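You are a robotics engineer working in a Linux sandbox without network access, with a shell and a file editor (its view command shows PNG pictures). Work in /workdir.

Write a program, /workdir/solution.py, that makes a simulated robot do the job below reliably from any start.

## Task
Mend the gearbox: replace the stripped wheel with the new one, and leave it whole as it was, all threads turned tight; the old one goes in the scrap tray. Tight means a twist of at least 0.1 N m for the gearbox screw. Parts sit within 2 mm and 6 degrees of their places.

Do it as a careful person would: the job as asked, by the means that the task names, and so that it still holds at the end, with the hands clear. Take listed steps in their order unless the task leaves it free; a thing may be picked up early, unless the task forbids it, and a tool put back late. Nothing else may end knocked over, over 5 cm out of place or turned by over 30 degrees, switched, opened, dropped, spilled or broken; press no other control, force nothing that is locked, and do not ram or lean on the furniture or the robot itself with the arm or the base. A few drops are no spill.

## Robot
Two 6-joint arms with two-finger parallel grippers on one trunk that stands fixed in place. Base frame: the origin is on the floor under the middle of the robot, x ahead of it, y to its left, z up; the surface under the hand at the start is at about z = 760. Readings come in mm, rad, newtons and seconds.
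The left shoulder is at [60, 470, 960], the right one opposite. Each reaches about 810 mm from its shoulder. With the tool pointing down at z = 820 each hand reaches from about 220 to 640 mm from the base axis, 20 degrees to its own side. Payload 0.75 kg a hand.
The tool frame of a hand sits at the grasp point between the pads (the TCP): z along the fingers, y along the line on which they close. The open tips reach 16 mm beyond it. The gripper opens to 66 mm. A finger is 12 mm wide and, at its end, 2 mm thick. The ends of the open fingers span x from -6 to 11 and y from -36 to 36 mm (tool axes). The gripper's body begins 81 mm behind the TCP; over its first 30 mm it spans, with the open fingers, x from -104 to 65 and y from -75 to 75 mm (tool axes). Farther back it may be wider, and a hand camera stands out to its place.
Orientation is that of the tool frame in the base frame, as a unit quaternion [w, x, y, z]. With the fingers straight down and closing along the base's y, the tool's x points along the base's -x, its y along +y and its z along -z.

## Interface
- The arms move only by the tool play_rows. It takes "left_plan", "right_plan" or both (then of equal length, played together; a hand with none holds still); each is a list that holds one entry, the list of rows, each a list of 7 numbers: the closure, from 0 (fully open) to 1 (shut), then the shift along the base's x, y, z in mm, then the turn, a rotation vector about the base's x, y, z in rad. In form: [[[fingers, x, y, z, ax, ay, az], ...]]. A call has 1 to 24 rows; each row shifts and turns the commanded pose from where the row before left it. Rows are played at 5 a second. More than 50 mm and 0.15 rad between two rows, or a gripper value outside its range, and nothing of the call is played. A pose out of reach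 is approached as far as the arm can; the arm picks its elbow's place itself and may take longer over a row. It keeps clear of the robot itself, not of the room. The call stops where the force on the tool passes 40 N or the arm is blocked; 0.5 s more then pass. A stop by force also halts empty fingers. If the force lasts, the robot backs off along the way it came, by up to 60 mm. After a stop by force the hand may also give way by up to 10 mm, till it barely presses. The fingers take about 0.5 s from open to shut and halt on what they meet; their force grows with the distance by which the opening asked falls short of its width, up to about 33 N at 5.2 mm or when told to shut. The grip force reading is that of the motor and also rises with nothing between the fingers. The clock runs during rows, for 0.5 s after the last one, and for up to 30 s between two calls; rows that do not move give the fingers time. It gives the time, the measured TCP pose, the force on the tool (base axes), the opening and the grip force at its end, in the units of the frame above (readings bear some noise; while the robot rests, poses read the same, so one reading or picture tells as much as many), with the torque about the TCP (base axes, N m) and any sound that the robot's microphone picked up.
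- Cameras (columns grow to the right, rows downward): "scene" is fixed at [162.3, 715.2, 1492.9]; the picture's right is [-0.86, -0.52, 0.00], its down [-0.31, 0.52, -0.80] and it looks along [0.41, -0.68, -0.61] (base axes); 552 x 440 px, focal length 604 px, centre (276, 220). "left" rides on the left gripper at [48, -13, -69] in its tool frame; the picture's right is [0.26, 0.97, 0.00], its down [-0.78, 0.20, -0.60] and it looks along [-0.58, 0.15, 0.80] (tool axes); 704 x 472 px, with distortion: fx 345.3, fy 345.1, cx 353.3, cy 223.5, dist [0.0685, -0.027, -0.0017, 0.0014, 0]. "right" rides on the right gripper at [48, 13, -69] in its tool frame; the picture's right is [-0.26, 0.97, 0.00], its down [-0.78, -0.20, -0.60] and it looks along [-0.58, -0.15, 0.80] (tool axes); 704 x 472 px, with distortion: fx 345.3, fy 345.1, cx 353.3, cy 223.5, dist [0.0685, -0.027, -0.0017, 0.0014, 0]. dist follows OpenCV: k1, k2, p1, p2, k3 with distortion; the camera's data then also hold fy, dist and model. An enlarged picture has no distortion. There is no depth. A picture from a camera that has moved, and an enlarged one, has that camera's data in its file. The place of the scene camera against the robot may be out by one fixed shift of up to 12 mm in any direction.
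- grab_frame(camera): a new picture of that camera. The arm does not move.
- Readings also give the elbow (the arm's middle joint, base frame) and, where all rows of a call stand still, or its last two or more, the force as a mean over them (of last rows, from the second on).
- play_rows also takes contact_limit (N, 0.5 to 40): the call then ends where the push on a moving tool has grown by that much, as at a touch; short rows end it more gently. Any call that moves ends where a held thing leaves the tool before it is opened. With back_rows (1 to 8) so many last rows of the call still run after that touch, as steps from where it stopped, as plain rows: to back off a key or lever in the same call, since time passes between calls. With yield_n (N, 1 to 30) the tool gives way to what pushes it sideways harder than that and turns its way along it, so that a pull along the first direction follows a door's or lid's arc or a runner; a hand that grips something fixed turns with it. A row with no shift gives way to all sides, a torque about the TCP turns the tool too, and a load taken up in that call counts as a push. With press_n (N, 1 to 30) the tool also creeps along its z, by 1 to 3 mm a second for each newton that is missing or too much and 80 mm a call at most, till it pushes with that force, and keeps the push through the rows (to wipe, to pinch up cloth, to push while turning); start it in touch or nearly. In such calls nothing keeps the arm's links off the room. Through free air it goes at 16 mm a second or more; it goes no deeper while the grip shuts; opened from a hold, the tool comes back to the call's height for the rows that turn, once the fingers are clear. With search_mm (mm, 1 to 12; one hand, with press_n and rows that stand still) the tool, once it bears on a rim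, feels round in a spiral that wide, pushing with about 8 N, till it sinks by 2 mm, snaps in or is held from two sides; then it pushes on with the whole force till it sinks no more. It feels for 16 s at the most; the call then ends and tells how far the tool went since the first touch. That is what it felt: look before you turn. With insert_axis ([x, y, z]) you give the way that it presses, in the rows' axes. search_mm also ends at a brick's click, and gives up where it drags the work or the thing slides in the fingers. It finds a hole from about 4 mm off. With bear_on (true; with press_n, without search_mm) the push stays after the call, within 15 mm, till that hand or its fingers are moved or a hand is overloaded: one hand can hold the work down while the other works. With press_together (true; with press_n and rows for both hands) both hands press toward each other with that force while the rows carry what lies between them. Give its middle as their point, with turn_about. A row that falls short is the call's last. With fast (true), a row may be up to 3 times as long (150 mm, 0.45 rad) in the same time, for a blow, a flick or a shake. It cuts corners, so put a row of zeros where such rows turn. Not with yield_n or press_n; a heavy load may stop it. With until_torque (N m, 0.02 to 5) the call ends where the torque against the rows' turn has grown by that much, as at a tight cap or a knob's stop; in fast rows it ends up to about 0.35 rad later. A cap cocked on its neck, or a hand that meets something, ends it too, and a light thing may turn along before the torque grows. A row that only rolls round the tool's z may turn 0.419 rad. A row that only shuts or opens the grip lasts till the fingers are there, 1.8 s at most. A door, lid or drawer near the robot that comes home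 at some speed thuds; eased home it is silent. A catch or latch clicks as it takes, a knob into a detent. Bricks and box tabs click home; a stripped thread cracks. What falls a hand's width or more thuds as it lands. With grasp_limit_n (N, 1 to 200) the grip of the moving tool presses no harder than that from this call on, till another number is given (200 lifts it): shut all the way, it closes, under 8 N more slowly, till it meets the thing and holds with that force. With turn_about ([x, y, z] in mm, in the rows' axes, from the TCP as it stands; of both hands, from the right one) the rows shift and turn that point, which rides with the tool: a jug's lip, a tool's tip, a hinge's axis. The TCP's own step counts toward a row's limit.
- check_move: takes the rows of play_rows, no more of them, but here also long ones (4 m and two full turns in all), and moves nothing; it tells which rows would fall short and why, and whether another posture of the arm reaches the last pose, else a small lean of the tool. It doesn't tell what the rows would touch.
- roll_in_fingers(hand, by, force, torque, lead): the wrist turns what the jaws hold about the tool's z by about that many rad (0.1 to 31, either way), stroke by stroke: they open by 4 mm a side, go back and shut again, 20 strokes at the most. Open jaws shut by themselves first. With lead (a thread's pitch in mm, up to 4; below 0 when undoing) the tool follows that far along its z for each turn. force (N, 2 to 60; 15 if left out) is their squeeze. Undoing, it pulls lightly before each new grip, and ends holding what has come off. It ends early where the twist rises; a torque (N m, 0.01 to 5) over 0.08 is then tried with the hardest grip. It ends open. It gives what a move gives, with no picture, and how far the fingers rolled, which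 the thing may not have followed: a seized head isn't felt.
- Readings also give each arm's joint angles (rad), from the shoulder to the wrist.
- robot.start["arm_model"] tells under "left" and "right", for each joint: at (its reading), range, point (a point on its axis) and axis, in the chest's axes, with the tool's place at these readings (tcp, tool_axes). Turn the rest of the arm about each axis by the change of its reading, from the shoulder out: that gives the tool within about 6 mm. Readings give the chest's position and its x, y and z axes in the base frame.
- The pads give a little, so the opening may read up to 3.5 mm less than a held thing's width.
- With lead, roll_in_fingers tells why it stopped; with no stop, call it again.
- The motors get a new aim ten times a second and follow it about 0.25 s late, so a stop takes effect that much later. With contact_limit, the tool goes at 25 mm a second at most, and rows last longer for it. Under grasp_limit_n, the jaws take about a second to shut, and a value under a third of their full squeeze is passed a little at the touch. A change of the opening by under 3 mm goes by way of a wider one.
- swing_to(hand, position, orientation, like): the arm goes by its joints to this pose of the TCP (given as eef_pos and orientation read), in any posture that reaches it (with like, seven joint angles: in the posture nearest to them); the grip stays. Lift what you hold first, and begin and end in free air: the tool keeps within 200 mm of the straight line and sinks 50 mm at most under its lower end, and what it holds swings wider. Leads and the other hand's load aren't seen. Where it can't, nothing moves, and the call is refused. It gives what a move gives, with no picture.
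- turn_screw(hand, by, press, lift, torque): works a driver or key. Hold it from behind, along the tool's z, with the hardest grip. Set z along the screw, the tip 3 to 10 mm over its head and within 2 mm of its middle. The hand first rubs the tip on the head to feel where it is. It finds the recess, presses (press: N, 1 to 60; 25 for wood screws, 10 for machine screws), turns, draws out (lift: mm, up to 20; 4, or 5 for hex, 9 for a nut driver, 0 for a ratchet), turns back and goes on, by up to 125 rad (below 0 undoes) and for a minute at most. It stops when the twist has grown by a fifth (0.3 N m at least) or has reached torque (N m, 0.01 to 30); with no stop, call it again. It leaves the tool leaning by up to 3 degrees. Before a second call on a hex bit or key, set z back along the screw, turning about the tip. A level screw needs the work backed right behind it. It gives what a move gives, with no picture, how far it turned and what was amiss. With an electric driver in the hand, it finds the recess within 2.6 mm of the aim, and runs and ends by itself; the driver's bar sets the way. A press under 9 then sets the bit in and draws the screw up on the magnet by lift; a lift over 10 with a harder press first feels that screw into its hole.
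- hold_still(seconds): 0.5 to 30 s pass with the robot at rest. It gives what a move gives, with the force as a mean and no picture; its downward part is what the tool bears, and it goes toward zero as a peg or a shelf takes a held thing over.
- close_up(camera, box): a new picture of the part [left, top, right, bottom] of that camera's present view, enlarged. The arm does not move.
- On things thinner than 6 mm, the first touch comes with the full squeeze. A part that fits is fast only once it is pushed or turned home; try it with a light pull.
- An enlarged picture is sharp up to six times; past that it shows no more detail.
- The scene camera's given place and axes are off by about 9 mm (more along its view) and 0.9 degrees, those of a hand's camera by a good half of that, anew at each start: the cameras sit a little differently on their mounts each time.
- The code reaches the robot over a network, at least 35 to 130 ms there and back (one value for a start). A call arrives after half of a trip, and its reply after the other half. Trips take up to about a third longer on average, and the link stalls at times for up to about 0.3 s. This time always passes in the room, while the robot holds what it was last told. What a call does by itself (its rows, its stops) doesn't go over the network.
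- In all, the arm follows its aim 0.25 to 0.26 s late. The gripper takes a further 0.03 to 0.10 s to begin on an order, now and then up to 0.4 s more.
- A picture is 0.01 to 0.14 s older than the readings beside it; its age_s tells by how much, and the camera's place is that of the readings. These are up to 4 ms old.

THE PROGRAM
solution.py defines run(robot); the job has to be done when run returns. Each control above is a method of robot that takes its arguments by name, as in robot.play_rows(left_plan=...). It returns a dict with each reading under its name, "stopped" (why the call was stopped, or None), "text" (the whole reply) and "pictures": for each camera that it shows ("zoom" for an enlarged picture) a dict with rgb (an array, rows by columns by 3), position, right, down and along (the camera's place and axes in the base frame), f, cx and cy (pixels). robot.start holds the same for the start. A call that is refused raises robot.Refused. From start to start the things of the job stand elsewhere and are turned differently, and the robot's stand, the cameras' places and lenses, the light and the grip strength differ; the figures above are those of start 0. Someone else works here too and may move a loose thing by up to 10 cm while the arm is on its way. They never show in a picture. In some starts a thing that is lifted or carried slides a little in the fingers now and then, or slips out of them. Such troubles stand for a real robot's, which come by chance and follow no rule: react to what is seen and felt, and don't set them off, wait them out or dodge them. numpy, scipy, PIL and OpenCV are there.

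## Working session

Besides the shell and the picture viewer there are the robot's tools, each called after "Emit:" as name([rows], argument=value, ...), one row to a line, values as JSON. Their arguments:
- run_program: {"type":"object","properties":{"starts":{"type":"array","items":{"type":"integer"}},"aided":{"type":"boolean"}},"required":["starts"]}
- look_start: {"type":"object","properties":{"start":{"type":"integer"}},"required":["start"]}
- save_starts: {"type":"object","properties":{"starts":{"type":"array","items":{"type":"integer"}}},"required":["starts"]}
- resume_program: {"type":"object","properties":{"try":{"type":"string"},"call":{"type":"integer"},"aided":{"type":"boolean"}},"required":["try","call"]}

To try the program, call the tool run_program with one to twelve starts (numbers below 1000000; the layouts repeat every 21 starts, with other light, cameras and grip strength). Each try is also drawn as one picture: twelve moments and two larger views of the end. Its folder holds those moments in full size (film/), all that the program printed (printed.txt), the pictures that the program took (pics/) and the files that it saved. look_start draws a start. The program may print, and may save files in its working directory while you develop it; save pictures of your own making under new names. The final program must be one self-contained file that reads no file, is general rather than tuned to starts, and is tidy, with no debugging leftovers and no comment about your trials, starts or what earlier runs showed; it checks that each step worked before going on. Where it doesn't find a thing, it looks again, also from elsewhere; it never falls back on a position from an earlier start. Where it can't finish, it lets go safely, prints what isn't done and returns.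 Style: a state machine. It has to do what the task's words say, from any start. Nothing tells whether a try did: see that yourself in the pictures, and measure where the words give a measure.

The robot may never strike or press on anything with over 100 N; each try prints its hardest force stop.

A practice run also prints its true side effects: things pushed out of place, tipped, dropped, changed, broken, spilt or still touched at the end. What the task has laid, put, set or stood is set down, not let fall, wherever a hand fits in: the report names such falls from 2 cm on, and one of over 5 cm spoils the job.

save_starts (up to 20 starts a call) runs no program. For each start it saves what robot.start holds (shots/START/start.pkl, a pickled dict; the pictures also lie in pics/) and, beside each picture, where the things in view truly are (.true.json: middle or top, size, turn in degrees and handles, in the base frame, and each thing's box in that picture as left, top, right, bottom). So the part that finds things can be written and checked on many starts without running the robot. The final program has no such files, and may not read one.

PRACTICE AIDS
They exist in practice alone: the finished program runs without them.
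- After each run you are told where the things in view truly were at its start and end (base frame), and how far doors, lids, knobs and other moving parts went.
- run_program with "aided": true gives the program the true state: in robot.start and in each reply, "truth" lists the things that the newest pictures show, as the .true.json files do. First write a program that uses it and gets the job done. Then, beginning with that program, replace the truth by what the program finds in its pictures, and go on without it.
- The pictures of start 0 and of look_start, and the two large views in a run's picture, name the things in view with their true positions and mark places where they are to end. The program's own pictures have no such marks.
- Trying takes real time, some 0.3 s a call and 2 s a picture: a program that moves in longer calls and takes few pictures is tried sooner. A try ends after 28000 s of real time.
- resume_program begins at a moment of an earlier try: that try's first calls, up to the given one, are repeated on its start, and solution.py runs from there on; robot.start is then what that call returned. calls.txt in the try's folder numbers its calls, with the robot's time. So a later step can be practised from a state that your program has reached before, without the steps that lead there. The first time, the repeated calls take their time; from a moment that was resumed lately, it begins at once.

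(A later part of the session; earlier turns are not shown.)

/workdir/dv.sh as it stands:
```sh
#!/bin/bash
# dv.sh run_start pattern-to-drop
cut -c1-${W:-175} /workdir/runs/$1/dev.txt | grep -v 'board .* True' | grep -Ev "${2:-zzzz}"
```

```bash
cd /workdir; cat src/d_arm.py src/e_screws.py
```

```text
# ---------------------------------------------------------------- one arm with its camera

class Trouble(Exception):
    """A step did not work out."""


JOINTS = [0, 1, 3, 4, 5, 6]
TOOL_DOWN = np.diag([-1.0, 1.0, -1.0, 1.0])
FULL_GAP = 66.0
TIP = np.array([4.0, 0.0, TIP_Z])
TRAVEL_HEIGHT = 135.0
DEAD_BAND = np.array([4.5, 13, 10, 4, 3, 5]) * 1e-3
SAG = np.array([1, 19, 9, 0, 1, 1]) * 1e-3
USUAL_LEAD = np.outer([-1, 1], DEAD_BAND) - SAG
SIDEWAYS = [0, 3, 5]
READING_WEIGHT = (0.0005 / np.array([.15, .15, .15, .001, .001, .001])) ** 2
# What is unknown about an arm: joint offsets, the camera's seat on the hand, the kit's pose.
OFFSETS, MOUNT, KIT = slice(0, 6), slice(6, 12), slice(12, 18)
DOUBT = np.array([.015, .015, .02, .035, .035, .05, 5, 5, 5, .008, .008, .008, 25, 25, 5, .005, .005, .04])
SCATTER = np.array([.3, .3, .3, .002, .002, .002])


def camera_pose(picture):
    axes = np.column_stack([picture["right"], picture["down"], picture["along"]])
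    return frame(picture["position"], turn_of(axes))


class Arm:
    """Moves one hand to poses in the kit frame; pictures of the board teach it where it truly is."""

    def __init__(self, robot, name):
        self.robot, self.name = robot, name
        start, model = robot.start, robot.start["arm_model"][name]
        chest = np.array(start["chest position"], float)
        self.zero = np.array(model["at"])[JOINTS]
        self.limits = np.array(model["range"])[JOINTS]
        self.pivots = np.array(model["point"])[JOINTS] + chest
        self.axes = np.array([axis / norm(axis) for axis in np.array(model["axis"])[JOINTS]])
        self.home = frame(np.array(model["tcp"]) + chest, turn_of(np.array(model["tool_axes"]).T))
        self.take(start)
        self.aim, self.opening = self.read, FULL_GAP
        self.first_picture, self.first_joints = start["pictures"][name], self.joints
        self.given_mount = inv(self.read) @ camera_pose(self.first_picture)
        self.rough_kit = np.eye(4)
        self.errors, self.covariance = np.zeros(18), np.diag(DOUBT ** 2)
        self.sightings = []
        self.lead = USUAL_LEAD.copy()

    # -- kinematics

    def take(self, reply):
        w, x, y, z = reply[self.name + "_orientation"]
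        self.reply = reply
        self.read = frame(reply[self.name + "_eef_pos"], Rotation.from_quat([x, y, z, w]).as_rotvec())
        self.gap = reply[self.name + "_finger_gap"]
        coarse = np.array(reply[self.name + "_joint angles"])[JOINTS]
        tool, jacobian = self.forward(coarse)
        weighted = jacobian.T * READING_WEIGHT
        self.joints = coarse + np.linalg.solve(weighted @ jacobian + np.eye(6), weighted @ step_between(tool, self.read))

    def forward(self, joints):
        """The tool's pose as it would be read, and its Jacobian."""
        link, pivots, axes = np.eye(4), [], []
        for pivot, axis, angle in zip(self.pivots, self.axes, joints - self.zero):
            pivots.append(carry(link, pivot))
            axes.append(link[:3, :3] @ axis)
            joint = frame(turn=axis * angle)
            joint[:3, 3] = pivot - joint[:3, :3] @ pivot
            link = link @ joint
        tool = link @ self.home
        return tool, np.c_[np.cross(axes, tool[:3, 3] - np.array(pivots)), axes].T

    def solve(self, read, joints):
        scale = np.array([1, 1, 1, 200, 200, 200])
        for _ in range(40):
            tool, jacobian = self.forward(joints)
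            miss, jacobian = step_between(tool, read) * scale, jacobian * scale[:, None]
            if np.abs(miss).max() < 0.002:
                break
            change = np.linalg.solve(jacobian.T @ jacobian + 4 * np.eye(6), jacobian.T @ miss)
            joints = joints + change * min(1, 0.3 / np.abs(change).max())
            joints[2] = max(joints[2], 0.1)
        return joints

    def base(self, errors):
        """The base frame as seen from the kit."""
        return inv(self.rough_kit @ frame(errors[KIT][:3], errors[KIT][3:]))

    def mount(self, errors):
        return self.given_mount @ frame(errors[MOUNT][:3], errors[MOUNT][3:])

    def true_tool(self, joints, errors):
        return self.base(errors) @ self.forward(joints + errors[OFFSETS])[0]

    def true_camera(self, joints, errors):
        return self.true_tool(joints, errors) @ self.mount(errors)

    @property
    def tool(self):
        return self.true_tool(self.joints, self.errors)

    @property
    def shoulder(self):
        return carry(self.base(self.errors), self.pivots[1])

    def joints_for(self, tool):
        """Joint readings that put the tool at a pose in the kit frame."""
        goal = inv(self.base(self.errors)) @ tool
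        outward = bearing(goal[:3, 3] - self.pivots[1])
        swing = wrapped(outward - bearing(self.home[:3, 3] - self.pivots[1])) * self.axes[0, 2]
        roll = wrapped(outward - bearing(goal[:3, 1]) + np.pi / 2) * (self.axes[5] @ self.home[:3, 2])
        guess = np.array([self.zero[0] + swing, 0.7, 1.1, 0.0, 1.3, roll])
        return self.solve(goal, guess) - self.errors[OFFSETS]

    def reaches(self, tool, bend):
        joints = self.joints_for(tool)
        within = np.all((joints > self.limits[:, 0] + 0.06) & (joints < self.limits[:, 1] - 0.06))
        return within and joints[2] > bend

    def azimuth(self, point):
        return bearing(np.asarray(point) - self.shoulder)

    def distance(self, point):
        return norm((np.asarray(point) - self.shoulder)[:2])

    def least_lean(self, poses_at):
        """The least outward lean of the fingers with which the arm comfortably reaches the poses for that lean."""
        for lean in np.radians(np.arange(10, 46, 2.5)):
            if all(self.reaches(pose, bend=0.8 - 0.5 * lean) for pose in poses_at(lean)):
                return lean
        raise Trouble(f"the {self.name} arm does not reach there")

    # -- motion

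    def play(self, steps, gap=None):
        """Command read poses, and finger gaps given as plain numbers, one after the other. Tells why it stopped, if it did."""
        rows, last = [], self.aim
        self.opening = self.opening if gap is None else gap
        for step in steps:
            self.opening, pose = (step, last) if np.isscalar(step) else (self.opening, step)
            way = step_between(last, pose)
            count = int(max(norm(way[:3]) / 45, norm(way[3:]) / 0.42, norm(np.cross(way[3:], pose[:3, 2])) / 0.14)) + 1
            rows += [[float(np.clip(1 - self.opening / FULL_GAP, 0, 1)), *(way / count).tolist()]] * count
            last = pose
        for first in range(0, len(rows), 24):
            batch = rows[first:first + 24]
            fast = any(norm(row[4:]) > 0.148 for row in batch)
            self.take(self.robot.play_rows(**{self.name + "_plan": [batch]}, fast=fast))
            if self.reply["stopped"]:
                self.aim = self.forward(self.joints + self.lead.mean(axis=0))[0]
                return self.reply["stopped"]
        self.aim = last
        return None

    def trace(self, path, gap=None, learn=0.0, slack=0.0):
        """Move along a path of joints; each joint's command leads it by what its friction takes."""
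        commands, here, last_way = [], self.joints, np.zeros(6)
        middle, half = self.lead.mean(axis=0), (self.lead[1] - self.lead[0]) / 2
        driven = np.ptp([here] + [joints for joints in path if not np.isscalar(joints)], axis=0) >= slack
        for joints in path:
            if np.isscalar(joints):
                commands.append(joints)
                continue
            way = np.clip((joints - here) / 0.005, -1, 1) * driven
            way = np.where((np.abs(way) < 1) & (way * last_way >= 0) & last_way.any(), last_way, way)
            if np.abs(way - last_way).max() > 0.9:
                commands.append(self.forward(here + middle + 0.8 * half * way)[0])
            commands.append(self.forward(joints + middle + half * way)[0])
            here, last_way = joints, way
        stopped = self.play(commands, gap)
        if learn and not stopped and here[2] > 0.4:
            miss = np.clip(here - self.joints, -0.01, 0.01) * (np.abs(last_way) == 1)
            self.lead += learn * miss * (0.8 + 0.2 * np.outer([-1, 1], last_way))
            self.lead = np.clip(self.lead, USUAL_LEAD - 0.015, USUAL_LEAD + 0.015)
        return stopped

    def swing_to(self, joints):
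        """Go to these joints by an absolute order, after which the commanded pose is known exactly."""
        joints = joints + self.lead.mean(axis=0)
        aim = self.forward(joints)[0]
        x, y, z, w = Rotation.from_matrix(aim[:3, :3]).as_quat().tolist()
        try:
            self.take(self.robot.swing_to(hand=self.name, position=aim[:3, 3].tolist(), orientation=[w, x, y, z],
                                          like=np.insert(joints, 2, 0).tolist()))
        except self.robot.Refused:
            return False
        self.aim = aim
        return True

    def set_gap(self, gap):
        self.play([gap])

    def lifted(self, joints, height):
        """These joints with the shoulder raised till the tool is at least that high."""
        joints = joints.copy()
        for _ in range(4):
            tool = self.true_tool(joints, self.errors)
            joints[1] -= max(height - tool[2, 3], 0) / norm((tool[:3, 3] - self.shoulder)[:2])
        return joints

    def travel(self, tool, gap=None):
        """Go to a pose by way of the free air above the kit."""
        begin, goal, here = self.joints, self.joints_for(tool), self.tool
        height = min(TRAVEL_HEIGHT, max(here[2, 3], tool[2, 3]) + norm((tool - here)[:2, 3]) / 2)
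        count = int(np.abs((goal - begin) * [14, 14, 10, 9, 9, 3]).max()) + 1
        over = [self.lifted(begin + (goal - begin) * k / count, height) for k in range(count + 1)]
        if here[2, 3] < height - 15:
            self.go(over[:1])
        self.swing_to(self.joints)
        self.go(over[1:] + [goal], gap=gap, learn=0.6)

    def go(self, path, **options):
        stopped = self.trace(path, **options)
        if stopped:
            raise Trouble(f"the {self.name} arm was stopped: {stopped}")

    def glide(self, *tools, **options):
        """Go through these poses in straight lines."""
        self.go([self.joints_for(tool) for tool in tools], **options)

    def miss(self, tool):
        """The way from the fingertips to where they are in that pose."""
        return carry(tool, TIP) - carry(self.tool, TIP)

    def run_up(self, tool, rise):
        """A path that comes straight down on a pose; the sideways joints come home above it, always from one side."""
        goal, above = self.joints_for(tool), self.joints_for(raised(tool, rise))
        above[SIDEWAYS] = goal[SIDEWAYS]
        aside = above.copy()
        aside[SIDEWAYS] -= 0.012
        return [aside, above, goal]

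    def come_down(self, tool, rise, within):
        """Come down till the fingertips are within so many mm of a pose; gives the shift of the aim that does it."""
        shift, back_up = np.zeros(3), []
        for _ in range(6):
            self.go(back_up + self.run_up(frame(shift) @ tool, rise))
            miss = self.miss(tool)
            if norm(miss[:2]) < within and abs(miss[2]) < 1.5:
                return shift
            if miss[2] < -7:
                break
            shift += 0.6 * np.clip(miss, -3, 3)
            back_up = [self.joints_for(raised(self.tool, rise))]
        raise Trouble(f"the {self.name} hand does not get down to its place")

    def rest_pose(self):
        point = carry(self.base(self.errors), (310, np.sign(self.pivots[1][1]) * 340, 1040))
        return hand_pose(point, self.azimuth(point))

    # -- looking

    def picture(self, box_=None):
        if box_ is None:
            return self.robot.grab_frame(camera=self.name)["pictures"][self.name]
        return self.robot.close_up(camera=self.name, box=box_)["pictures"]["zoom"]

    def view_of(self, picture, joints=None):
        joints = self.joints if joints is None else joints
        view = View(picture, self.true_camera(joints, self.errors))
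        view.picture, view.joints = picture, joints
        view.hide(finger_solids(self.gap), self.true_tool(joints, self.errors))
        return view

    def look(self):
        """A new view, after the board in it has corrected the arm's idea of where it is."""
        view = self.view_of(self.picture())
        self.sight_board(view)
        return view

    def look_closely(self, point, width):
        """An enlarged view of so many pixels' width round a point."""
        whole = View(self.first_picture, self.true_camera(self.joints, self.errors))
        half = whole.size * width / whole.size[0] / 2
        middle = np.clip(whole.project(point)[0], half, whole.size - half)
        return self.view_of(self.picture(np.r_[middle - half, middle + half].astype(int).tolist()))

    def sight_fingers(self, pictures):
        """Find the camera's seat from the open fingers, which stay dark while all else passes by."""
        brightest = dict(pictures[0], rgb=np.max([picture["rgb"] for picture in pictures], axis=0))
        view = View(brightest, self.given_mount)
        fit = Fit([view], finger_shape(FULL_GAP), np.eye(4), DOUBT[MOUNT], pivot=view.pose, starts=60,
                  reaches=WIDE_SEARCH)
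        if fit.share < 0.85:
            return False
        self.learn(None, inv(fit.pose) @ view.pose, fit.information, SCATTER / 3)
        return True

    def sight_board(self, view):
        """Match the board in a view, and learn from that where the arm is."""
        view.pose = self.true_camera(view.joints, self.errors)
        slope = slopes(lambda errors: twist(inv(view.pose) @ self.true_camera(view.joints, errors)), self.errors)[1]
        spread = np.linalg.cholesky(slope @ self.covariance @ slope.T + np.diag((2 * SCATTER) ** 2))
        doubt = norm(spread[:3]) + 300 * norm(spread[3:])
        starts = int(np.clip(5 * doubt - 20, 1, 200))
        fit = Fit([view], BOARD, np.eye(4), spread, pivot=view.pose, starts=starts,
                  reaches=WIDE_SEARCH if starts > 1 else (8, 5))
        view.fit = fit
        if fit.count < 30 or fit.share < 0.5 or norm(fit.deviation) > 5.5:
            return False
        self.learn(view.joints, inv(fit.pose) @ view.pose, fit.information, SCATTER)
        view.pose = self.true_camera(view.joints, self.errors)
        return True

    def learn(self, joints, camera, information, scatter):
        """Add a measured camera pose (on the hand, if there are no joints) and refit the arm's errors."""
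        root = inv(np.linalg.cholesky(inv(information + 1e-6 * np.eye(6)) + np.diag(scatter ** 2)))
        self.sightings.append((joints, inv(camera), root))

        def misses(errors):
            return np.concatenate([errors / DOUBT] + [
                root @ twist(back @ (self.mount(errors) if at is None else self.true_camera(at, errors)))
                for at, back, root in self.sightings])

        for _ in range(2):
            miss, slope = slopes(misses, self.errors)
            self.covariance = inv(slope.T @ slope)
            self.errors = self.errors - self.covariance @ slope.T @ miss


def hand_pose(point, azimuth, lean=0.0, roll=0.0, grip=(0, 0, 0)):
    """The tool pose with its point `grip` at `point`, the fingers leaning out along the azimuth."""
    leaning = frame(point, UP * azimuth) @ frame(turn=(0, -lean, 0))
    return leaning @ frame(turn=UP * roll) @ TOOL_DOWN @ frame(-np.array(grip, float))


def grasp_pose(point, azimuth, lean):
    """The tool pose that holds a thing upright over a point, the fingertips' lower corner level with it."""
    x = 2.5 + 8 * lean
    return hand_pose(point + UP * (9 - x) * np.sin(lean), azimuth, lean, grip=(x, 0, TIP_Z))


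def find_board(views, height):
    """The kit's rough pose in the base frame: a grey plate on the light table, a red tray in its corner."""
    grid, middle, reach = 6.0, np.array([430.0, 0.0, height]), 64
    plate, red = 0, 0
    for view in views:
        image, valid = view.from_above(middle, 720, grid)
        gray = image.mean(axis=2) / np.percentile(view.gray, 90)
        is_red = image[..., 0] > 1.8 * image[..., 1] + 10
        plate = plate + valid * np.where(gray < 0.6, 1.0, -1.0) * (gray > 0.1)
        red = red + valid * is_red * 1.0
    y, x = np.mgrid[-reach:reach + 1, -reach:reach + 1] * grid
    best = (-np.inf, None)
    for yaw in np.arange(90) * np.pi / 45:
        local = np.stack([x, y, 0 * x], axis=2) @ frame(turn=UP * yaw)[:3, :3]
        beyond = (np.abs(local[..., :2]) - np.array(BOARD_SIZE) / 2).max(axis=2)
        tray = np.abs(local + BOARD_MIDDLE - TRAY_PLACE)[..., :2].max(axis=2) < 60
        layers = ((plate, np.where(beyond < 0, 1.0, -1.0 * (beyond < 40))), (red, 4.0 * tray))
        score = sum(cv2.matchTemplate(a.astype(np.float32), b.astype(np.float32), cv2.TM_CCORR) for a, b in layers)
        _, peak, _, (column, row) = cv2.minMaxLoc(score)
        if peak > best[0]:
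            centre = middle + [(column + reach) * grid - 720, (row + reach) * grid - 720, 0]
            best = (peak, frame(centre, UP * yaw) @ frame(-BOARD_MIDDLE))
    return best[1]



# ---------------------------------------------------------------- a screw, turned between the fingertips

TURN = 2 * np.pi
THREAD = 6.0  # mm that a screw travels from tight to free, one a turn
HEAD_TOP, HEAD_WIDTH = 47.0, 9.7
HOVER = 61.0
SHORT_STROKE = 0.95


def arc(first, last):
    return np.linspace(first, last, int(abs(last - first) / 0.4) + 2)[1:]


class Screw:
    def __init__(self, arm, place):
        self.arm, self.place, self.azimuth = arm, place * [1, 1, 0], arm.azimuth(place)
        self.tight_height = None
        self.shift = np.array([0.0, 0.0, -2.5])
        self.angle = None
        for self.lean in np.radians(np.arange(0, 13, 1.0)):
            if arm.reaches(self.pose(0, HOVER), bend=0.42):
                break
        else:
            raise Trouble("a screw is out of reach")
        self.angles = [a for a in np.linspace(-2.9, 2.9, 117) if arm.reaches(self.pose(a, HOVER), bend=0.2)]
        # The open fingers have room only where they stand along the cover's wall.
        self.landings = [a for a in self.angles if abs(np.sin(self.azimuth + a - bearing(place))) < 0.48]

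    def pose(self, angle, height):
        """The tool round the head at a roll angle, with its fingertips at that height."""
        return hand_pose(self.place + UP * (height + 5), self.azimuth, self.lean, angle, grip=(2.5, 0, TIP_Z - 5))

    def span(self, angle):
        """The angles at which to grip and to let go, for a stroke of that angle or as much of it as can be."""
        return min(((first, last) for first in self.landings for last in self.angles),
                   key=lambda pair: abs(pair[1] - pair[0] - angle) + 0.01 * abs(sum(pair)))

    def sight_head(self):
        """A close view, and a point on the line of sight to the middle of the head's top."""
        guess = frame(self.place + UP * (HEAD_TOP + THREAD / 2))
        view = self.arm.look_closely(guess[:3, 3], 150)
        votes, head = view.likely_places(HEAD, guess, 7, 0.15, 1)[0]
        if votes < 0.25:
            raise Trouble("a screw's head is not to be seen")
        return view, head[:3, 3]

    def rise(self):
        """Find the head from two sides; tells how far it stands above where it was tight."""
        arm, across, total = self.arm, [], 0
        for roll in (-1.45, 1.45)[::1 if arm.joints[5] < 0 else -1]:
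            arm.travel(self.pose(roll, HOVER + 3), gap=30)
            view, point = self.sight_head()
            ray = point - view.pose[:3, 3]
            across.append(np.eye(3) - np.outer(ray, ray) / (ray @ ray))
            total = total + across[-1] @ point
        top = np.linalg.solve(sum(across), total)
        if max(norm(plane @ (top - point)) for plane in across[1:]) > 1.5 or not -2 < top[2] - HEAD_TOP < THREAD + 4:
            raise Trouble("two views of a screw disagree")
        self.place, self.angle = top * [1, 1, 0], None
        if self.tight_height is None:
            self.tight_height = top[2]
        return top[2] - self.tight_height

    def hover(self, angle):
        """Bring the open fingers over the head at that angle."""
        arm = self.arm
        if self.angle is None:
            arm.travel(self.pose(angle, HOVER), gap=24)
        else:
            back = [arm.joints_for(self.pose(a, HOVER)) for a in arc(self.angle, angle)]
            arm.go([14, arm.joints_for(raised(arm.tool, 8)), arm.joints_for(raised(arm.tool, 18)), *back, 24])
        arm.swing_to(arm.joints)
        self.angle = angle

    def land(self):
        """Come down wide round the head, then narrow the fingers and stand them on the cover's ear."""
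        arm, target = self.arm, self.pose(self.angle, EAR_TOP)
        for _ in range(5):
            aim = frame(self.shift) @ target
            path = arm.run_up(raised(aim, 6), 14)
            arm.go(path + path[-1:] + [14.5, arm.joints_for(aim)], gap=21)
            miss = arm.miss(target)
            if abs(miss[2]) < 5:
                self.shift[:2] += 0.35 * np.clip(miss[:2], -2, 2)
            if norm(miss[:2]) < 2.2 and -2 < miss[2] < 1.5:
                return
            if -5 < miss[2] < -2:
                self.shift[2] = max(self.shift[2] - 1, -5)
            arm.glide(raised(arm.tool, 18))
        raise Trouble("the fingers do not get down round a screw's head")

    def stroke(self, last):
        """From the hover: grip the head and turn it to that angle. Tells whether the fingers stayed on it."""
        arm, first = self.arm, self.angle
        self.land()
        arm.set_gap(0)
        if abs(arm.gap - HEAD_WIDTH) > 1.8:
            raise Trouble("the fingers missed a screw's head")
        held = inv(self.pose(first, 0)) @ arm.tool
        arm.glide(*[self.pose(a, (a - first) / TURN - 1) @ held for a in arc(first, last)], slack=0.03)
        self.angle = last
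        return arm.gap > HEAD_WIDTH - 1.8

    def turn(self, turns):
        """Turn by so many turns, outward if above 0."""
        left = turns * TURN
        while abs(left) > 0.6:
            first, last = self.span(left)
            self.hover(first)
            self.stroke(last)
            left -= last - first
        self.hover(self.angle)

    def recess(self):
        """The pattern of the head's recess, seen from above."""
        view, point = self.sight_head()
        gray = view.from_above(point, 2.9, 0.1)[0].mean(axis=2)
        return cv2.GaussianBlur(gray, None, 1) - cv2.GaussianBlur(gray, None, 6)

    def undo(self):
        for _ in range(5):
            left = THREAD - self.rise()
            if left < 0.7:
                return self.turn(1.2)
            self.turn(left + 0.2)
        raise Trouble("a screw does not come out")

    def run_in(self):
        """Turn the screw in till less than a turn is left."""
        for _ in range(5):
            left = min(self.rise(), THREAD)
            if left < 1.0:
                return
            self.turn(0.6 - left)
        raise Trouble("a screw does not go in")

    def tighten(self):
        """Short strokes, till the head stands still while the fingers, at full squeeze, slip round it."""
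        first, last = self.span(-SHORT_STROKE)
        self.hover(first)
        before, slips = self.recess(), 0
        for _ in range(20):
            kept = self.stroke(last)
            self.hover(first)
            after = self.recess()
            still = cv2.matchTemplate(before, after[4:-4, 4:-4], cv2.TM_CCOEFF_NORMED).max() > 0.85
            before, slips = after, slips + kept if still else 0
            if slips == 3 and self.rise() < 0.9:
                return
            if slips == 3:
                break
        raise Trouble("a screw does not come tight on its seat")
```

```bash
cd /workdir; cat src/f_job.py src/g_states.py
```

```text
# ---------------------------------------------------------------- finding and moving the parts

BOARD_HEIGHT = 772.0
CARRY_HEIGHT = 76.0
# Where each camera first looks at the board from: the point below the hand, its height, the hand's roll.
SURVEY = {"right": [((0, -70), 170, 0.0), ((10, -130), 150, 1.7), ((-10, -90), 140, -1.7), ((-20, -50), 115, 0.3)],
          "left": [((10, 70), 170, 0.0), ((20, 130), 150, -1.7), ((10, 90), 140, 1.7), ((10, 50), 115, -0.3)]}
SEARCH = [(20, 200), (110, 180), (-40, 110), (80, 300), (-60, 280), (90, 40), (0, 0), (-50, -120), (90, -140), (60, -270)]
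LEVEL = [2, 2, 1, .02, .02, .1]
TILTED = [4, 4, 6, .2, .2, .1]
SEATED = [.5, .5, 3, .03, .03, .03]


def recognised(view, part, fit):
    radius, height = part.face
    x, y = fit.pose[:2, 3]
    return (fit.share > 0.6 and fit.count > 0.3 * len(part.shape.points) and -160 < x < 185 and abs(y) < 420
            and view.colour(carry(fit.pose, drum(0, 0, height, height, radius))) == part.colour)


def spot(view, part, guess, half):
    """The pose of a part in a view, sought in a square round a guess; None if it is not there."""
    def merit(fit):
        return fit.score - 10 * abs(np.sin(yaw_of(fit.pose) - yaw_of(guess)))

    seeds = [guess] + [pose for _, pose in view.likely_places(part.shape, guess, half, 1, 3)]
    if part.symmetry == 2:
        seeds = [seed @ frame(turn=UP * yaw) for seed in seeds for yaw in np.arange(12) * np.pi / 12]
    fits = sorted((Fit([view], part.shape, seed, LEVEL, reaches=(5, 3)) for seed in seeds), key=merit, reverse=True)
    level = [fit for fit in fits if recognised(view, part, fit)]
    if level and level[0].share > 0.8:
        return level[0].pose
    tilted = [Fit([view], part.shape, fit.guess, TILTED, starts=12, reaches=(10, 6)) for fit in fits[:3]]
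    ranked = [(merit(fit) + 6, fit) for fit in level] + [(merit(fit), fit) for fit in tilted if recognised(view, part, fit)]
    return max(ranked, key=lambda entry: entry[0])[1].pose if ranked else None


class Bench:
    """Both arms, and what is known of where the parts are."""

    def __init__(self, robot):
        self.robot = robot
        self.arms = {name: Arm(robot, name) for name in ("right", "left")}
        self.at_work = None
        self.held = None
        self.gearbox = frame(turn=UP * EAR_BEARING)
        self.places = {part: self.seat(part) for part in (COVER, RING, OLD_WHEEL)}
        self.places[TRAY] = frame(TRAY_PLACE)
        self.taken = []

    def seat(self, part):
        return raised(self.gearbox, part.seat)

    def use(self, arm):
        """Park the other arm, so that this one has the room."""
        if self.at_work not in (None, arm):
            self.at_work.travel(self.at_work.rest_pose())
        self.at_work = arm
        return arm

    def nearest_arm(self, *points):
        return min(self.arms.values(), key=lambda arm: max(arm.distance(point) for point in points))

    # -- looking

    def locate_kit(self):
        """Find the board, and teach each arm from several views where it truly is."""
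        views = {arm: arm.view_of(arm.first_picture, arm.first_joints) for arm in self.arms.values()}
        kit = find_board(views.values(), BOARD_HEIGHT)
        for arm, view in views.items():
            arm.rough_kit = kit
            arm.sight_board(view)
            arm.swing_to(arm.joints_for(arm.rest_pose()))
        for arm, view in views.items():
            self.use(arm)
            pictures, sightings = [view.picture], 0
            for point, height, roll in SURVEY[arm.name]:
                away = np.r_[point, 0] - arm.shoulder * [1, 1, 0]
                place = arm.shoulder * [1, 1, 0] + away * min(1, 545 / norm(away)) + UP * height
                arm.travel(hand_pose(place, bearing(away), roll=roll), gap=FULL_GAP)
                pictures.append(arm.picture())
                sightings += arm.sight_board(arm.view_of(pictures[-1]))
            if sightings < 3 or not arm.sight_fingers(pictures):
                raise Trouble(f"the {arm.name} camera does not make out the board and the fingers")

    def look_at(self, arm, point, roll=0.0, distance=76):
        point = np.r_[point[:2], max(point[2], 30)]

        def outlook(lean):
            return [hand_pose(point, arm.azimuth(point), lean, roll, grip=(18 - 0.3 * distance, 0, distance))]

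        self.use(arm).travel(*outlook(arm.least_lean(outlook)), gap=FULL_GAP)
        return arm.look()

    def look_for(self, arm, part, guess):
        view = self.look_at(arm, guess[:3, 3] + UP * part.height / 2)
        pose = spot(view, part, guess, 25)
        if pose is None:
            pose = spot(view, part, frame(guess[:3, 3] * [1, 1, 0]), 130)
            if pose is not None:
                pose = spot(self.look_at(arm, pose[:3, 3] + UP * part.height / 2), part, pose, 25)
        return pose

    def search(self, part, around):
        """Places where wide views from one lookout after the other seem to show the part."""
        for roll in (0.0, 1.7, -1.7):
            for point in sorted(SEARCH, key=lambda point: norm(point - around[:2])):
                point = np.r_[point, 30]
                pose = spot(self.look_at(self.nearest_arm(point), point, roll, distance=150), part,
                            frame(point * [1, 1, 0]), 200)
                if pose is not None:
                    yield pose

    def find(self, part, arm):
        """Where the part is now, as this arm sees it: looks where it was last, and then all over the board."""
        last = self.places.get(part)
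        pose = None if last is None else self.look_for(arm, part, last)
        candidates = self.search(part, np.array(SEARCH[0]) if last is None else last[:3, 3])
        while pose is None:
            guess = next(candidates, None)
            if guess is None:
                raise Trouble(f"the {part.name} is nowhere to be seen")
            pose = self.look_for(arm, part, guess)
        self.places[part] = pose
        return pose

    def open_gearbox(self, arm):
        """A view into the gearbox, which also tells how it stands in its cradle."""
        for roll in (0.0, 0.6, -0.6):
            view = self.look_at(arm, UP * 40, roll)
            fit = Fit([view], HOUSING, self.gearbox, [1, 1, .2, .003, .003, .02], starts=4)
            if fit.share > 0.55 and fit.count > 50:
                self.gearbox = frame(fit.pose[:3, 3] * [1, 1, 0], UP * yaw_of(fit.pose))
                return view
        raise Trouble("the open gearbox is not to be made out")

    def is_seated(self, part, view):
        fit = Fit([view], part.shape, self.seat(part), SEATED, starts=4)
        if not recognised(view, part, fit):
            return False
        self.places[part] = fit.pose
        return norm(fit.step[:3]) < 1.8 and norm(fit.step[3:]) < 0.06

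    def free_place(self, part, yaws):
        """A pose on the board, at one of these yaws, that leaves room round the part and is near the gearbox."""
        def discs(thing, pose):
            return [(*carry(pose, (x, 0, 0))[:2], radius) for x, radius in thing.footprint]

        others = np.array(FIXTURES + self.taken + [disc for other, pose in self.places.items() if other is not part
                                                   for disc in discs(other, pose)])

        def merit(pose):
            room = min((norm(others[:, :2] - (x, y), axis=1) - others[:, 2] - radius).min()
                       for x, y, radius in discs(part, pose))
            return min(room, 22) - 0.03 * norm(pose[:2, 3])

        rim = part.footprint[0][1]
        return max((frame((x, y, 0), UP * yaw) for yaw in yaws
                    for x in np.arange(rim - 88, 115, 6) for y in np.arange(70, 298 - rim, 6)), key=merit)

    # -- handling

    def move(self, arm, part, target, azimuth, entry=0.0):
        """Take a part from where it was just seen to a pose; there the fingers lean along the azimuth."""
        def swerve(pose):
            return abs(wrapped(yaw_of(pose) - yaw_of(target) + azimuth - arm.azimuth(pose[:3, 3])))

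        def grasp(lean):
            return grasp_pose(UP * part.tips, azimuth - yaw_of(target), lean)

        source = min((self.places[part] @ frame(turn=UP * TURN * k / part.symmetry) for k in range(part.symmetry)),
                     key=swerve)
        lean = arm.least_lean(lambda lean: [pose @ grasp(lean) for pose in (source, target, aloft(source), aloft(target))])
        self.pick(arm, part, source, source @ grasp(lean))
        self.put(target, entry)

    def pick(self, arm, part, pose, tool):
        rise = part.height - part.tips + 10
        self.use(arm).travel(raised(tool, rise + 8), gap=part.width + 14)
        arm.come_down(tool, rise, within=2)
        arm.set_gap(0)
        if abs(arm.gap - part.width) > 2.5:
            raise Trouble(f"the fingers missed the {part.name}")
        in_hand = inv(arm.tool) @ pose
        in_hand[1, 3] = (inv(tool) @ pose)[1, 3]
        self.held = (part, in_hand)
        self.lift()

    def lift(self):
        arm, (part, in_hand) = self.at_work, self.held
        rise = CARRY_HEIGHT - (arm.tool @ in_hand)[2, 3]
        if rise > 0:
            arm.glide(*[raised(arm.tool, z) for z in np.linspace(0, rise, int(rise / 15) + 2)[1:]])

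    def check_hold(self):
        """Make sure that the part is still in the fingers, and see how it sits there."""
        arm, (part, in_hand) = self.at_work, self.held
        if abs(arm.gap - part.width) > 3:
            raise Trouble(f"the {part.name} has left the fingers")
        view = arm.look_closely(carry(arm.tool, TIP), 280) if part is RING else arm.view_of(arm.picture())
        fit = Fit([view], part.shape, arm.tool @ in_hand, [3, .7, 3, .02, .1, .03], pivot=arm.tool @ frame((3, 0, 10)),
                  starts=12, reaches=(16, 10, 6))
        if fit.share > 0.5:
            self.held = (part, inv(arm.tool) @ fit.pose)
        return self.held[1]

    def put(self, target, entry):
        """Carry the held part to a pose, bring it down through the last mm of its entry, and let go once it rests."""
        arm, (part, in_hand) = self.at_work, self.held
        start = aloft(arm.tool @ in_hand)
        way = step_between(start, aloft(target))
        count = int(norm(way[:3]) / 45) + 1
        arm.swing_to(arm.joints)
        arm.glide(*[stepped(start, way * k / count) @ inv(in_hand) for k in range(1, count + 1)])
        for nudge in [np.zeros(3)] + [1.3 * heading(k * TURN / 3) for k in range(3 if entry else 0)]:
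            tool = frame(nudge) @ target @ inv(self.check_hold())
            shift = arm.come_down(raised(tool, entry + 6), 16, within=0.9 if entry else 3)
            if self.lower(frame(shift) @ tool, entry + 6) < (2.2 if entry else 5):
                return self.release()
            self.lift()
        if not entry:
            self.taken.append((*target[:2, 3], 20))
        raise Trouble(f"the {part.name} does not go down to its place")

    def lower(self, tool, height):
        """Go down to a pose in steps and press lightly; tells how far above it the hand has come to a halt."""
        arm = self.at_work
        for z in np.linspace(height, -3, int((height + 3) / 9) + 2)[1:]:
            arm.glide(raised(tool, z))
            if -arm.miss(raised(tool, z))[2] > 4.5:
                break
        return -arm.miss(tool)[2]

    def release(self):
        arm, (part, in_hand) = self.at_work, self.held
        self.places[part], self.held = arm.tool @ in_hand, None
        arm.set_gap(part.width + 12)
        arm.glide(raised(arm.tool, part.height - part.tips + 20))

    def let_go(self):
        """Set down what is held, free the fingers and lift them clear."""
        arm = self.at_work
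        for way in (self.set_aside, self.set_down):
            if self.held is not None and abs(arm.gap - self.held[0].width) < 3:
                try:
                    way(arm, *self.held)
                except Trouble as trouble:
                    print(f"setting down: {trouble}")
        if self.held is not None:
            part, in_hand = self.held
            self.places[part], self.held = frame((arm.tool @ in_hand)[:3, 3] * [1, 1, 0]), None
        if arm is not None:
            arm.trace([min(max(arm.gap + 5, 14), FULL_GAP), arm.joints_for(raised(arm.tool, 30))])

    def set_aside(self, arm, part, in_hand):
        yaw = yaw_of(arm.tool @ in_hand)
        self.lift()
        self.put(frame(self.places[TRAY][:3, 3], UP * yaw) if part is OLD_WHEEL else self.free_place(part, [yaw]), 0)

    def set_down(self, arm, part, in_hand):
        height = (arm.tool @ in_hand)[2, 3]
        self.lower(raised(arm.tool, -height), height)
        self.release()


def aloft(pose):
    return raised(pose, CARRY_HEIGHT - pose[2, 3])


# ---------------------------------------------------------------- the state machine

class State(Enum):
    LOCATE = "find the gearbox"
    UNDO_SCREWS = "undo the screws"
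    COVER_OFF = "take off the cover"
    RING_OFF = "take off the thrust ring"
    SCRAP_WHEEL = "put the stripped wheel in the scrap tray"
    WHEEL_ON = "fit the new wheel"
    RING_ON = "fit the thrust ring"
    COVER_ON = "fit the cover"
    DO_UP_SCREWS = "turn the screws tight"
    CLEAR = "take the hands away"
    DONE = "done"


TRIES = 5


class Job:
    """Each state does its step, checks it and names the next; after a Trouble it is entered afresh."""

    def __init__(self, robot):
        self.bench = Bench(robot)
        self.left, self.right = self.bench.arms["left"], self.bench.arms["right"]
        self.state = State.LOCATE
        self.failures = Counter()
        self.screws, self.undone, self.tight = [], set(), set()

    def run(self):
        while self.state is not State.DONE:
            try:
                self.state = self.step()
            except (Trouble, self.bench.robot.Refused) as trouble:
                print(f"{self.state.value}: {trouble}")
                self.failures[self.state] += 1
                self.bench.let_go()
                if self.failures[self.state] == TRIES:
                    return self.give_up()
        print("The gearbox is mended.")

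    def step(self):
        return getattr(self, self.state.name.lower())()

    def give_up(self):
        states = list(State)
        print("Not done: " + "; ".join(state.value for state in states[states.index(self.state):-2]))
        self.clear()

    def locate(self):
        bench = self.bench
        bench.locate_kit()
        bench.find(NEW_WHEEL, self.left)
        cover = bench.find(COVER, self.left)
        yaw = EAR_BEARING + wrapped(2 * (yaw_of(cover) - EAR_BEARING)) / 2
        bench.gearbox = frame(cover[:3, 3] * [1, 1, 0], UP * yaw)
        places = carry(bench.gearbox, [(EAR_RADIUS, 0, 0), (-EAR_RADIUS, 0, 0)])
        self.screws = [Screw(bench.nearest_arm(place), place) for place in places]
        return State.UNDO_SCREWS

    def undo_screws(self):
        for screw in sorted(self.screws, key=lambda screw: screw.arm is self.left):
            if screw not in self.undone:
                self.bench.use(screw.arm)
                screw.undo()
                self.undone.add(screw)
        return State.COVER_OFF

    def take_off(self, part):
        bench, arm = self.bench, self.left
        if norm(bench.find(part, arm)[:2, 3]) < 70:
            yaw = yaw_of(bench.gearbox)
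            place = bench.free_place(part, yaw + np.array([0.0, 0.4, 0.8]))
            bench.move(arm, part, place, arm.azimuth(np.zeros(3)) + yaw_of(place) - yaw)
            if norm(bench.find(part, arm)[:2, 3]) < 70:
                raise Trouble(f"the {part.name} is still on the gearbox")

    def cover_off(self):
        self.take_off(COVER)
        return State.RING_OFF

    def ring_off(self):
        self.take_off(RING)
        return State.SCRAP_WHEEL

    def scrap_wheel(self):
        bench, arm = self.bench, self.right

        def in_tray():
            wheel = bench.find(OLD_WHEEL, arm)
            return np.abs(carry(inv(tray), wheel[:3, 3])).max() < 15 and tilt_of(wheel) < 0.15

        tray = bench.find(TRAY, arm)
        if not in_tray():
            bench.move(arm, OLD_WHEEL, frame(tray[:3, 3]), np.pi / 2)
            if not in_tray():
                raise Trouble("the stripped wheel does not lie in the tray")
        return State.WHEEL_ON

    def fit(self, part):
        bench, arm = self.bench, self.left
        if not self.is_seated(part):
            bench.find(part, arm)
            bench.move(arm, part, bench.seat(part), arm.azimuth(np.zeros(3)), part.entry)
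            if not self.is_seated(part):
                raise Trouble(f"the {part.name} does not sit in its place")

    def is_seated(self, part):
        bench = self.bench
        if part is COVER and norm(bench.places[COVER][:2, 3]) < 20:
            return bench.is_seated(part, bench.look_at(self.left, UP * 50))
        return bench.is_seated(part, bench.open_gearbox(self.left))

    def wheel_on(self):
        self.fit(NEW_WHEEL)
        return State.RING_ON

    def ring_on(self):
        self.fit(RING)
        return State.COVER_ON

    def cover_on(self):
        self.fit(COVER)
        return State.DO_UP_SCREWS

    def do_up_screws(self):
        for screw in sorted(self.screws, key=lambda screw: screw.arm is self.right):
            if screw not in self.tight:
                self.bench.use(screw.arm)
                screw.run_in()
                screw.tighten()
                self.tight.add(screw)
        return State.CLEAR

    def clear(self):
        if self.bench.at_work is not None:
            self.bench.at_work.travel(self.bench.at_work.rest_pose())
        return State.DONE


def run(robot):
    Job(robot).run()
```

```bash
cd /workdir; ./dv.sh 036_start2 | head -120
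```

```text
[0 0] ===== LOCATE
[14 37]    fingers right True n128 s1.00 dev2.0 change (-0.1,-0.6,0.6) (0.2,0.5,-2.2) off (3.0,-0.4,2.3,11.4,54.7,-92.7)
[29 62]    fingers left True n128 s1.00 dev1.5 change (0.3,0.7,-1.8) (-0.3,-2.1,3.4) off (-8.3,-1.7,-1.2,-2.6,14.3,29.1)
[33 69]   spot new wheel 200 (-7.4,223.7,-0.3 y-0.3 t0.6) n97 s0.95 dev0.7 grey T(-8,224,0 y82 t0) 0.7s
[36 72]   spot new wheel 25 (-7.0,223.3,-0.8 y-1.0 t0.5) n106 s0.88 dev0.6 grey T(-8,224,0 y82 t0) 0.1s
[40 78]   spot cover 25 (-0.3,-0.0,34.0 y55.3 t0.4) n102 s0.70 dev0.4 grey T(0,0,34 y-125 t0) 2.1s
[40 78]   screw (31.1,45.2,0.0) right dist 616 lean 7 span (-2.9,2.9) (0.5,-0.5)
[40 78]   screw (-31.6,-45.2,0.0) right dist 507 lean 0 span (-2.9,2.9) (0.5,-0.5)
[40 78] ===== UNDO_SCREWS
[45 93]    head (2.2,0.1,50.0)
[48 97]    head (1.0,2.0,50.0)
[48 97]   rise 0.00 top 48.03 (33.0,46.5,0.0) T(32,45,47 y-90 t0) T(-31,-45,47 y-90 t0)
[52 103]    land x1 miss (0.5,0.9,-1.4) shift (0.2,0.3,-2.5) F [8.9, 7.5, 10.7] gap 15.0 bend 0.58
[54 109]   stroke -2.90..2.90 True gap 9.3 9.2 grip 24.3 end (3.6,0.4,-3.6) F [-13.5, -14.2, 2.8] M -0.1
[57 118]    land x1 miss (2.0,-0.8,-1.6) shift (0.9,0.1,-2.5) F [2.8, 1.7, 7.4] gap 14.5 bend 0.58
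[59 123]   stroke -2.90..2.90 True gap 9.7 9.6 grip 24.5 end (1.7,-0.7,-4.8) F [-12.9, -13.7, 2.4] M -0.1
[66 140]    land x5 miss (0.8,-0.6,-1.6) shift (2.3,-0.4,-3.5) F [7.1, 8.3, 12.2] gap 14.4 bend 0.56
[68 145]   stroke -2.90..2.90 True gap 9.7 9.7 grip 23.8 end (1.2,-1.8,-3.3) F [5.4, 7.8, 6.7] M -0.16
[71 155]    land x1 miss (1.1,-1.2,-1.6) shift (2.7,-0.8,-3.5) F [-9.2, -11.3, 8.0] gap 15.0 bend 0.56
[73 160]   stroke -2.90..2.90 True gap 9.8 9.8 grip 23.5 end (0.7,-2.0,-4.1) F [5.6, 6.2, 8.1] M -0.11
[85 185]    land x10 miss (-4.7,1.3,-36.5) shift (2.7,-0.8,-3.5) F [-13.0, -14.1, -0.3] gap 14.6 bend 0.46
[85 185] undo the screws: the fingers do not get down round a screw's head
[86 186] ===== UNDO_SCREWS
[89 191]    head (-1.9,2.5,50.0)
[92 195]    head (-1.1,1.4,50.0)
[92 195]   rise 3.31 top 51.34 (31.4,48.2,0.0) T(30,46,51 y140 t0) T(-33,-45,47 y-90 t0)
[96 202]    land x1 miss (-1.5,-0.8,-1.7) shift (2.2,-1.1,-3.5) F [9.3, 10.1, 9.2] gap 14.2 bend 0.56
[98 207]   stroke -2.90..2.90 True gap 9.7 9.6 grip 23.7 end (-0.8,-0.7,-4.2) F [-13.6, -13.4, 0.4] M -0.11
[103 220]    land x3 miss (-0.8,-1.0,-1.9) shift (1.9,-1.4,-3.5) F [9.1, 10.1, 9.2] gap 14.2 bend 0.56
[105 226]   stroke -2.90..2.90 True gap 9.6 9.6 grip 23.9 end (-0.9,-1.0,-4.2) F [-12.7, -14.1, -1.7] M -0.11
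[108 235]    land x1 miss (0.4,1.1,-1.9) shift (2.1,-1.0,-3.5) F [-13.3, -16.1, 4.4] gap 14.8 bend 0.58
[110 241]   stroke -2.90..2.90 True gap 10.0 9.3 grip 23.8 end (1.4,1.3,-4.9) F [-10.6, -10.6, 0.3] M -0.1
[122 264]    land x10 miss (-0.6,6.9,-17.2) shift (-0.4,0.2,-5.0) F [-4.0, -4.4, -3.4] gap 14.8 bend 0.50
[122 264] undo the screws: the fingers do not get down round a screw's head
[123 265] ===== UNDO_SCREWS
[126 268]    head (1.0,-4.0,50.0)
[129 272] undo the screws: a screw's head is not to be seen
[130 274] ===== UNDO_SCREWS
[133 278]    head (1.0,-3.9,50.0)
[136 282] undo the screws: a screw's head is not to be seen
[137 284] ===== UNDO_SCREWS
[137 284] END t 284 cpu 36
```

```bash
cd /workdir; ./dv.sh 036_start16 'land x1|head' | head -150
```

```text
[0 0] ===== LOCATE
[14 33]    fingers right True n128 s1.00 dev1.5 change (0.2,0.5,-1.3) (-0.7,-3.6,3.7) off (-0.2,0.1,-7.1,-10.1,-3.5,-29.9)
[29 61]    fingers left True n128 s1.00 dev2.1 change (0.2,1.7,-3.2) (0.2,0.2,0.1) off (3.3,2.5,8.9,-31.2,-9.6,3.1)
[33 67]   spot new wheel 200 (45.9,285.0,-0.5 y-0.5 t0.1) n109 s0.91 dev0.7 grey T(46,285,0 y-140 t0) 0.7s
[36 71]    board left False n29 s0.76 dev0.2 innov (0.1,-0.0,0.1) resid (0.1,-0.0,0.1)
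[36 71]   spot new wheel 25 (46.0,284.4,-0.3 y-0.7 t0.3) n116 s0.97 dev0.4 grey T(46,285,0 y-140 t0) 0.2s
[40 77]   spot cover 25 (0.1,0.5,34.1 y54.8 t0.4) n118 s0.81 dev0.5 grey T(0,0,34 y-125 t0) 1.7s
[40 77]   screw (31.8,45.5,0.0) left dist 471 lean 0 span (-2.0,2.9) (1.1,0.2)
[40 77]   screw (-31.6,-44.4,0.0) left dist 486 lean 0 span (-1.8,2.9) (1.4,0.4)
[40 77] ===== UNDO_SCREWS
[46 88]   rise 0.00 top 46.38 (32.0,45.2,0.0) T(32,45,47 y-90 t0) T(-31,-45,47 y-90 t0)
[52 101]   stroke -2.00..2.90 True gap 9.4 9.4 grip 30.2 end (-0.6,-0.3,-1.3) F [5.0, -3.8, 4.7] M -0.13
[57 115]   stroke -2.00..2.90 True gap 9.7 9.7 grip 30.0 end (0.3,-0.7,-1.0) F [3.7, -2.7, 5.3] M -0.16
[62 128]   stroke -2.00..2.90 True gap 9.7 9.7 grip 30.1 end (-0.1,-0.6,-1.4) F [1.3, -0.4, 5.7] M -0.06
[67 142]   stroke -2.00..2.90 True gap 9.8 9.7 grip 30.4 end (0.2,-1.0,-1.2) F [1.4, -2.0, 4.3] M -0.07
[72 156]   stroke -2.00..2.90 True gap 9.7 9.7 grip 29.4 end (0.1,-0.9,-1.3) F [1.1, -1.0, 4.4] M -0.06
[77 170]   stroke -2.00..2.90 True gap 9.7 9.6 grip 29.8 end (-0.1,-0.9,-1.0) F [3.7, -2.3, 6.1] M -0.15
[82 183]   stroke -2.00..2.90 True gap 9.7 9.7 grip 30.0 end (-0.8,0.2,-1.0) F [4.2, -2.0, 4.0] M -0.07
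[87 197]   stroke -2.00..2.65 True gap 9.8 9.8 grip 30.3 end (-0.2,-1.1,-0.9) F [4.5, -2.2, 4.8] M -0.16
[95 207]   rise 5.98 top 52.37 (31.9,45.8,0.0) T(32,46,53 y-20 t0) T(-32,-45,47 y-90 t0)
[101 218]   stroke -2.00..2.90 True gap 9.5 9.5 grip 30.3 end (-0.7,0.6,-0.6) F [0.5, -0.6, 1.4] M -0.11
[106 230]   stroke -1.35..1.30 True gap 9.4 9.4 grip 30.1 end (-0.4,0.7,-1.3) F [3.7, -1.6, 1.0] M -0.06
[115 241]   rise 0.00 top 47.37 (-30.9,-44.8,0.0) T(32,45,53 y69 t0) T(-32,-45,47 y-90 t0)
[121 252]   stroke -1.80..2.90 True gap 9.4 9.4 grip 29.9 end (0.0,0.5,-0.8) F [1.7, -3.1, 3.7] M -0.12
[126 266]   stroke -1.80..2.90 True gap 9.8 9.7 grip 29.8 end (0.1,0.2,-0.8) F [3.1, -3.8, 5.1] M -0.06
[131 279]   stroke -1.80..2.90 True gap 9.6 9.6 grip 30.0 end (0.3,-0.4,-0.9) F [0.2, -0.7, 3.9] M -0.1
[136 292]   stroke -1.80..2.90 True gap 9.5 9.5 grip 30.4 end (0.2,-0.0,-0.8) F [3.6, -3.7, 4.0] M -0.08
[141 306]   stroke -1.80..2.90 True gap 9.4 9.4 grip 30.0 end (0.4,-0.1,-1.0) F [3.1, -4.2, 6.2] M -0.14
[146 320]   stroke -1.80..2.90 True gap 9.5 9.5 grip 30.2 end (0.2,-0.2,-1.3) F [3.7, -4.2, 5.4] M -0.12
[151 334]   stroke -1.80..2.90 True gap 9.7 9.6 grip 30.4 end (0.4,0.0,-0.8) F [1.6, -2.5, 3.9] M -0.08
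[156 347]   stroke -1.80..2.90 True gap 9.9 9.9 grip 30.0 end (0.1,0.1,-1.1) F [2.0, -2.8, 3.8] M -0.07
[161 358]   stroke -0.85..0.50 True gap 9.6 9.5 grip 30.2 end (0.7,-0.1,-0.5) F [-1.2, 2.7, 0.5] M -0.11
[169 368]   rise 4.63 top 52.00 (-30.9,-45.1,0.0) T(32,45,53 y69 t0) T(-31,-45,53 y-15 t0)
[175 379]   stroke -1.80..2.90 True gap 9.6 9.5 grip 30.3 end (-0.5,0.7,-0.2) F [3.6, -4.0, 4.6] M -0.07
[180 392]   stroke -1.80..2.90 True gap 9.8 9.8 grip 29.9 end (-0.1,-0.1,-0.2) F [-0.3, -1.8, 3.2] M -0.09
[188 403]   rise 4.94 top 52.31 (-30.8,-45.0,0.0) T(32,45,53 y69 t0) T(-31,-45,53 y163 t0)
[194 414]   stroke -1.80..2.90 True gap 9.7 9.7 grip 30.4 end (0.2,0.4,-0.1) F [1.3, 0.0, 1.8] M -0.09
[199 427]   stroke -1.65..1.60 True gap 9.5 9.4 grip 29.6 end (0.6,1.2,-0.2) F [3.4, -5.1, 1.2] M -0.1
[207 436]   rise 4.66 top 52.04 (-31.3,-45.2,0.0) T(32,44,53 y69 t0) T(-31,-45,53 y-113 t0)
[213 448]   stroke -1.80..2.90 True gap 9.4 9.4 grip 30.0 end (-0.5,2.0,-0.0) F [4.4, -6.2, 1.2] M -0.1
[218 462]   stroke -1.80..2.90 True gap 9.5 9.6 grip 29.8 end (-0.2,1.6,-0.2) F [6.7, -7.6, 1.0] M -0.07
[226 472]   rise 4.67 top 52.04 (-31.1,-46.6,0.0) T(31,43,53 y65 t0) T(-31,-47,53 y70 t0)
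[232 484]   stroke -1.80..2.90 True gap 9.7 9.7 grip 29.7 end (1.0,-0.9,-0.1) F [4.5, -4.6, 3.7] M -0.15
[237 498]   stroke -1.80..2.90 True gap 9.6 9.5 grip 29.8 end (0.1,1.8,-0.2) F [4.8, -5.5, 3.5] M -0.13
[239 502] undo the screws: a screw does not come out
[240 503] ===== UNDO_SCREWS
[246 510]   rise 4.71 top 52.08 (-31.8,-47.2,0.0) T(30,44,53 y65 t0) T(-32,-47,53 y-117 t0)
[252 521]   stroke -1.80..2.90 True gap 9.8 9.8 grip 30.1 end (-0.1,-0.3,-0.2) F [0.1, -0.7, 1.2] M -0.11
[257 535]   stroke -1.80..2.85 True gap 9.7 9.7 grip 30.1 end (-1.4,1.3,-2.0) F [4.3, -3.9, 3.2] M -0.14
[265 546]   rise 4.48 top 51.85 (-31.8,-47.1,0.0) T(30,43,53 y65 t0) T(-32,-47,53 y42 t0)
[271 557]   stroke -1.80..2.90 True gap 9.8 9.8 grip 30.0 end (-0.6,1.4,-0.1) F [4.6, -4.0, 1.0] M -0.16
[276 572]   stroke -1.80..2.90 True gap 9.6 9.5 grip 30.6 end (1.2,-1.6,-0.4) F [1.5, -1.6, 4.2] M -0.16
[281 583]   stroke -0.85..0.55 True gap 9.8 9.8 grip 29.6 end (0.4,-0.0,-0.1) F [1.2, -2.1, 2.4] M -0.02
[289 593]   rise 4.50 top 51.87 (-32.5,-47.2,0.0) T(29,43,53 y64 t0) T(-33,-47,53 y27 t0)
[295 604]   stroke -1.80..2.90 True gap 9.5 9.5 grip 29.8 end (-0.4,-0.1,-0.1) F [2.0, -3.0, 1.6] M -0.06
[300 619]   stroke -1.80..2.90 True gap 9.4 9.4 grip 29.8 end (-0.5,0.8,-0.3) F [2.8, -3.9, 2.0] M -0.05
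[305 630]   stroke -0.85..0.40 True gap 9.6 9.6 grip 30.2 end (-0.2,0.2,-0.3) F [1.4, -1.4, 1.1] M -0.11
[313 640]   rise 5.14 top 52.51 (-32.1,-47.5,0.0) T(29,43,53 y64 t0) T(-32,-48,53 y-98 t0)
[319 651]   stroke -1.80..2.90 True gap 10.0 9.9 grip 30.0 end (-0.2,0.3,-0.2) F [1.3, -2.2, 2.5] M -0.08
[324 663]   stroke -0.95..1.00 True gap 9.7 9.7 grip 30.2 end (0.6,0.1,-0.5) F [2.7, -2.3, 1.9] M -0.1
[332 673]   rise 4.93 top 52.30 (-32.2,-47.7,0.0) T(29,43,53 y64 t0) T(-32,-48,53 y-92 t0)
[338 684]   stroke -1.80..2.90 True gap 9.6 9.6 grip 29.6 end (-1.7,1.5,-2.0) F [3.7, -4.5, 2.8] M -0.07
[343 698]   stroke -1.65..1.65 True gap 9.8 9.7 grip 29.7 end (-1.3,1.2,-2.0) F [2.7, -2.6, 3.2] M -0.1
[345 701] undo the screws: a screw does not come out
[346 702] ===== UNDO_SCREWS
[352 709]   rise 4.64 top 52.01 (-32.0,-47.7,0.0) T(29,43,53 y64 t0) T(-32,-48,53 y16 t0)
[358 720]   stroke -1.80..2.90 True gap 9.8 9.7 grip 29.8 end (-0.2,0.9,-0.0) F [4.9, -5.6, 3.6] M -0.12
[363 733]   stroke -1.80..2.90 True gap 9.4 9.4 grip 30.2 end (-0.1,0.7,-0.1) F [0.1, -0.4, 1.6] M -0.12
[371 744]   rise 4.84 top 52.21 (-32.1,-47.8,0.0) T(29,44,53 y64 t0) T(-32,-47,53 y-173 t0)
[377 754]   stroke -1.80..2.90 True gap 9.4 9.4 grip 29.6 end (-1.5,1.5,-2.3) F [3.0, -4.3, 0.4] M -0.11
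[390 782] ===== UNDO_SCREWS
[396 789] undo the screws: two views of a screw disagree
[397 792] ===== UNDO_SCREWS
[397 792] END t 792 cpu 42
```

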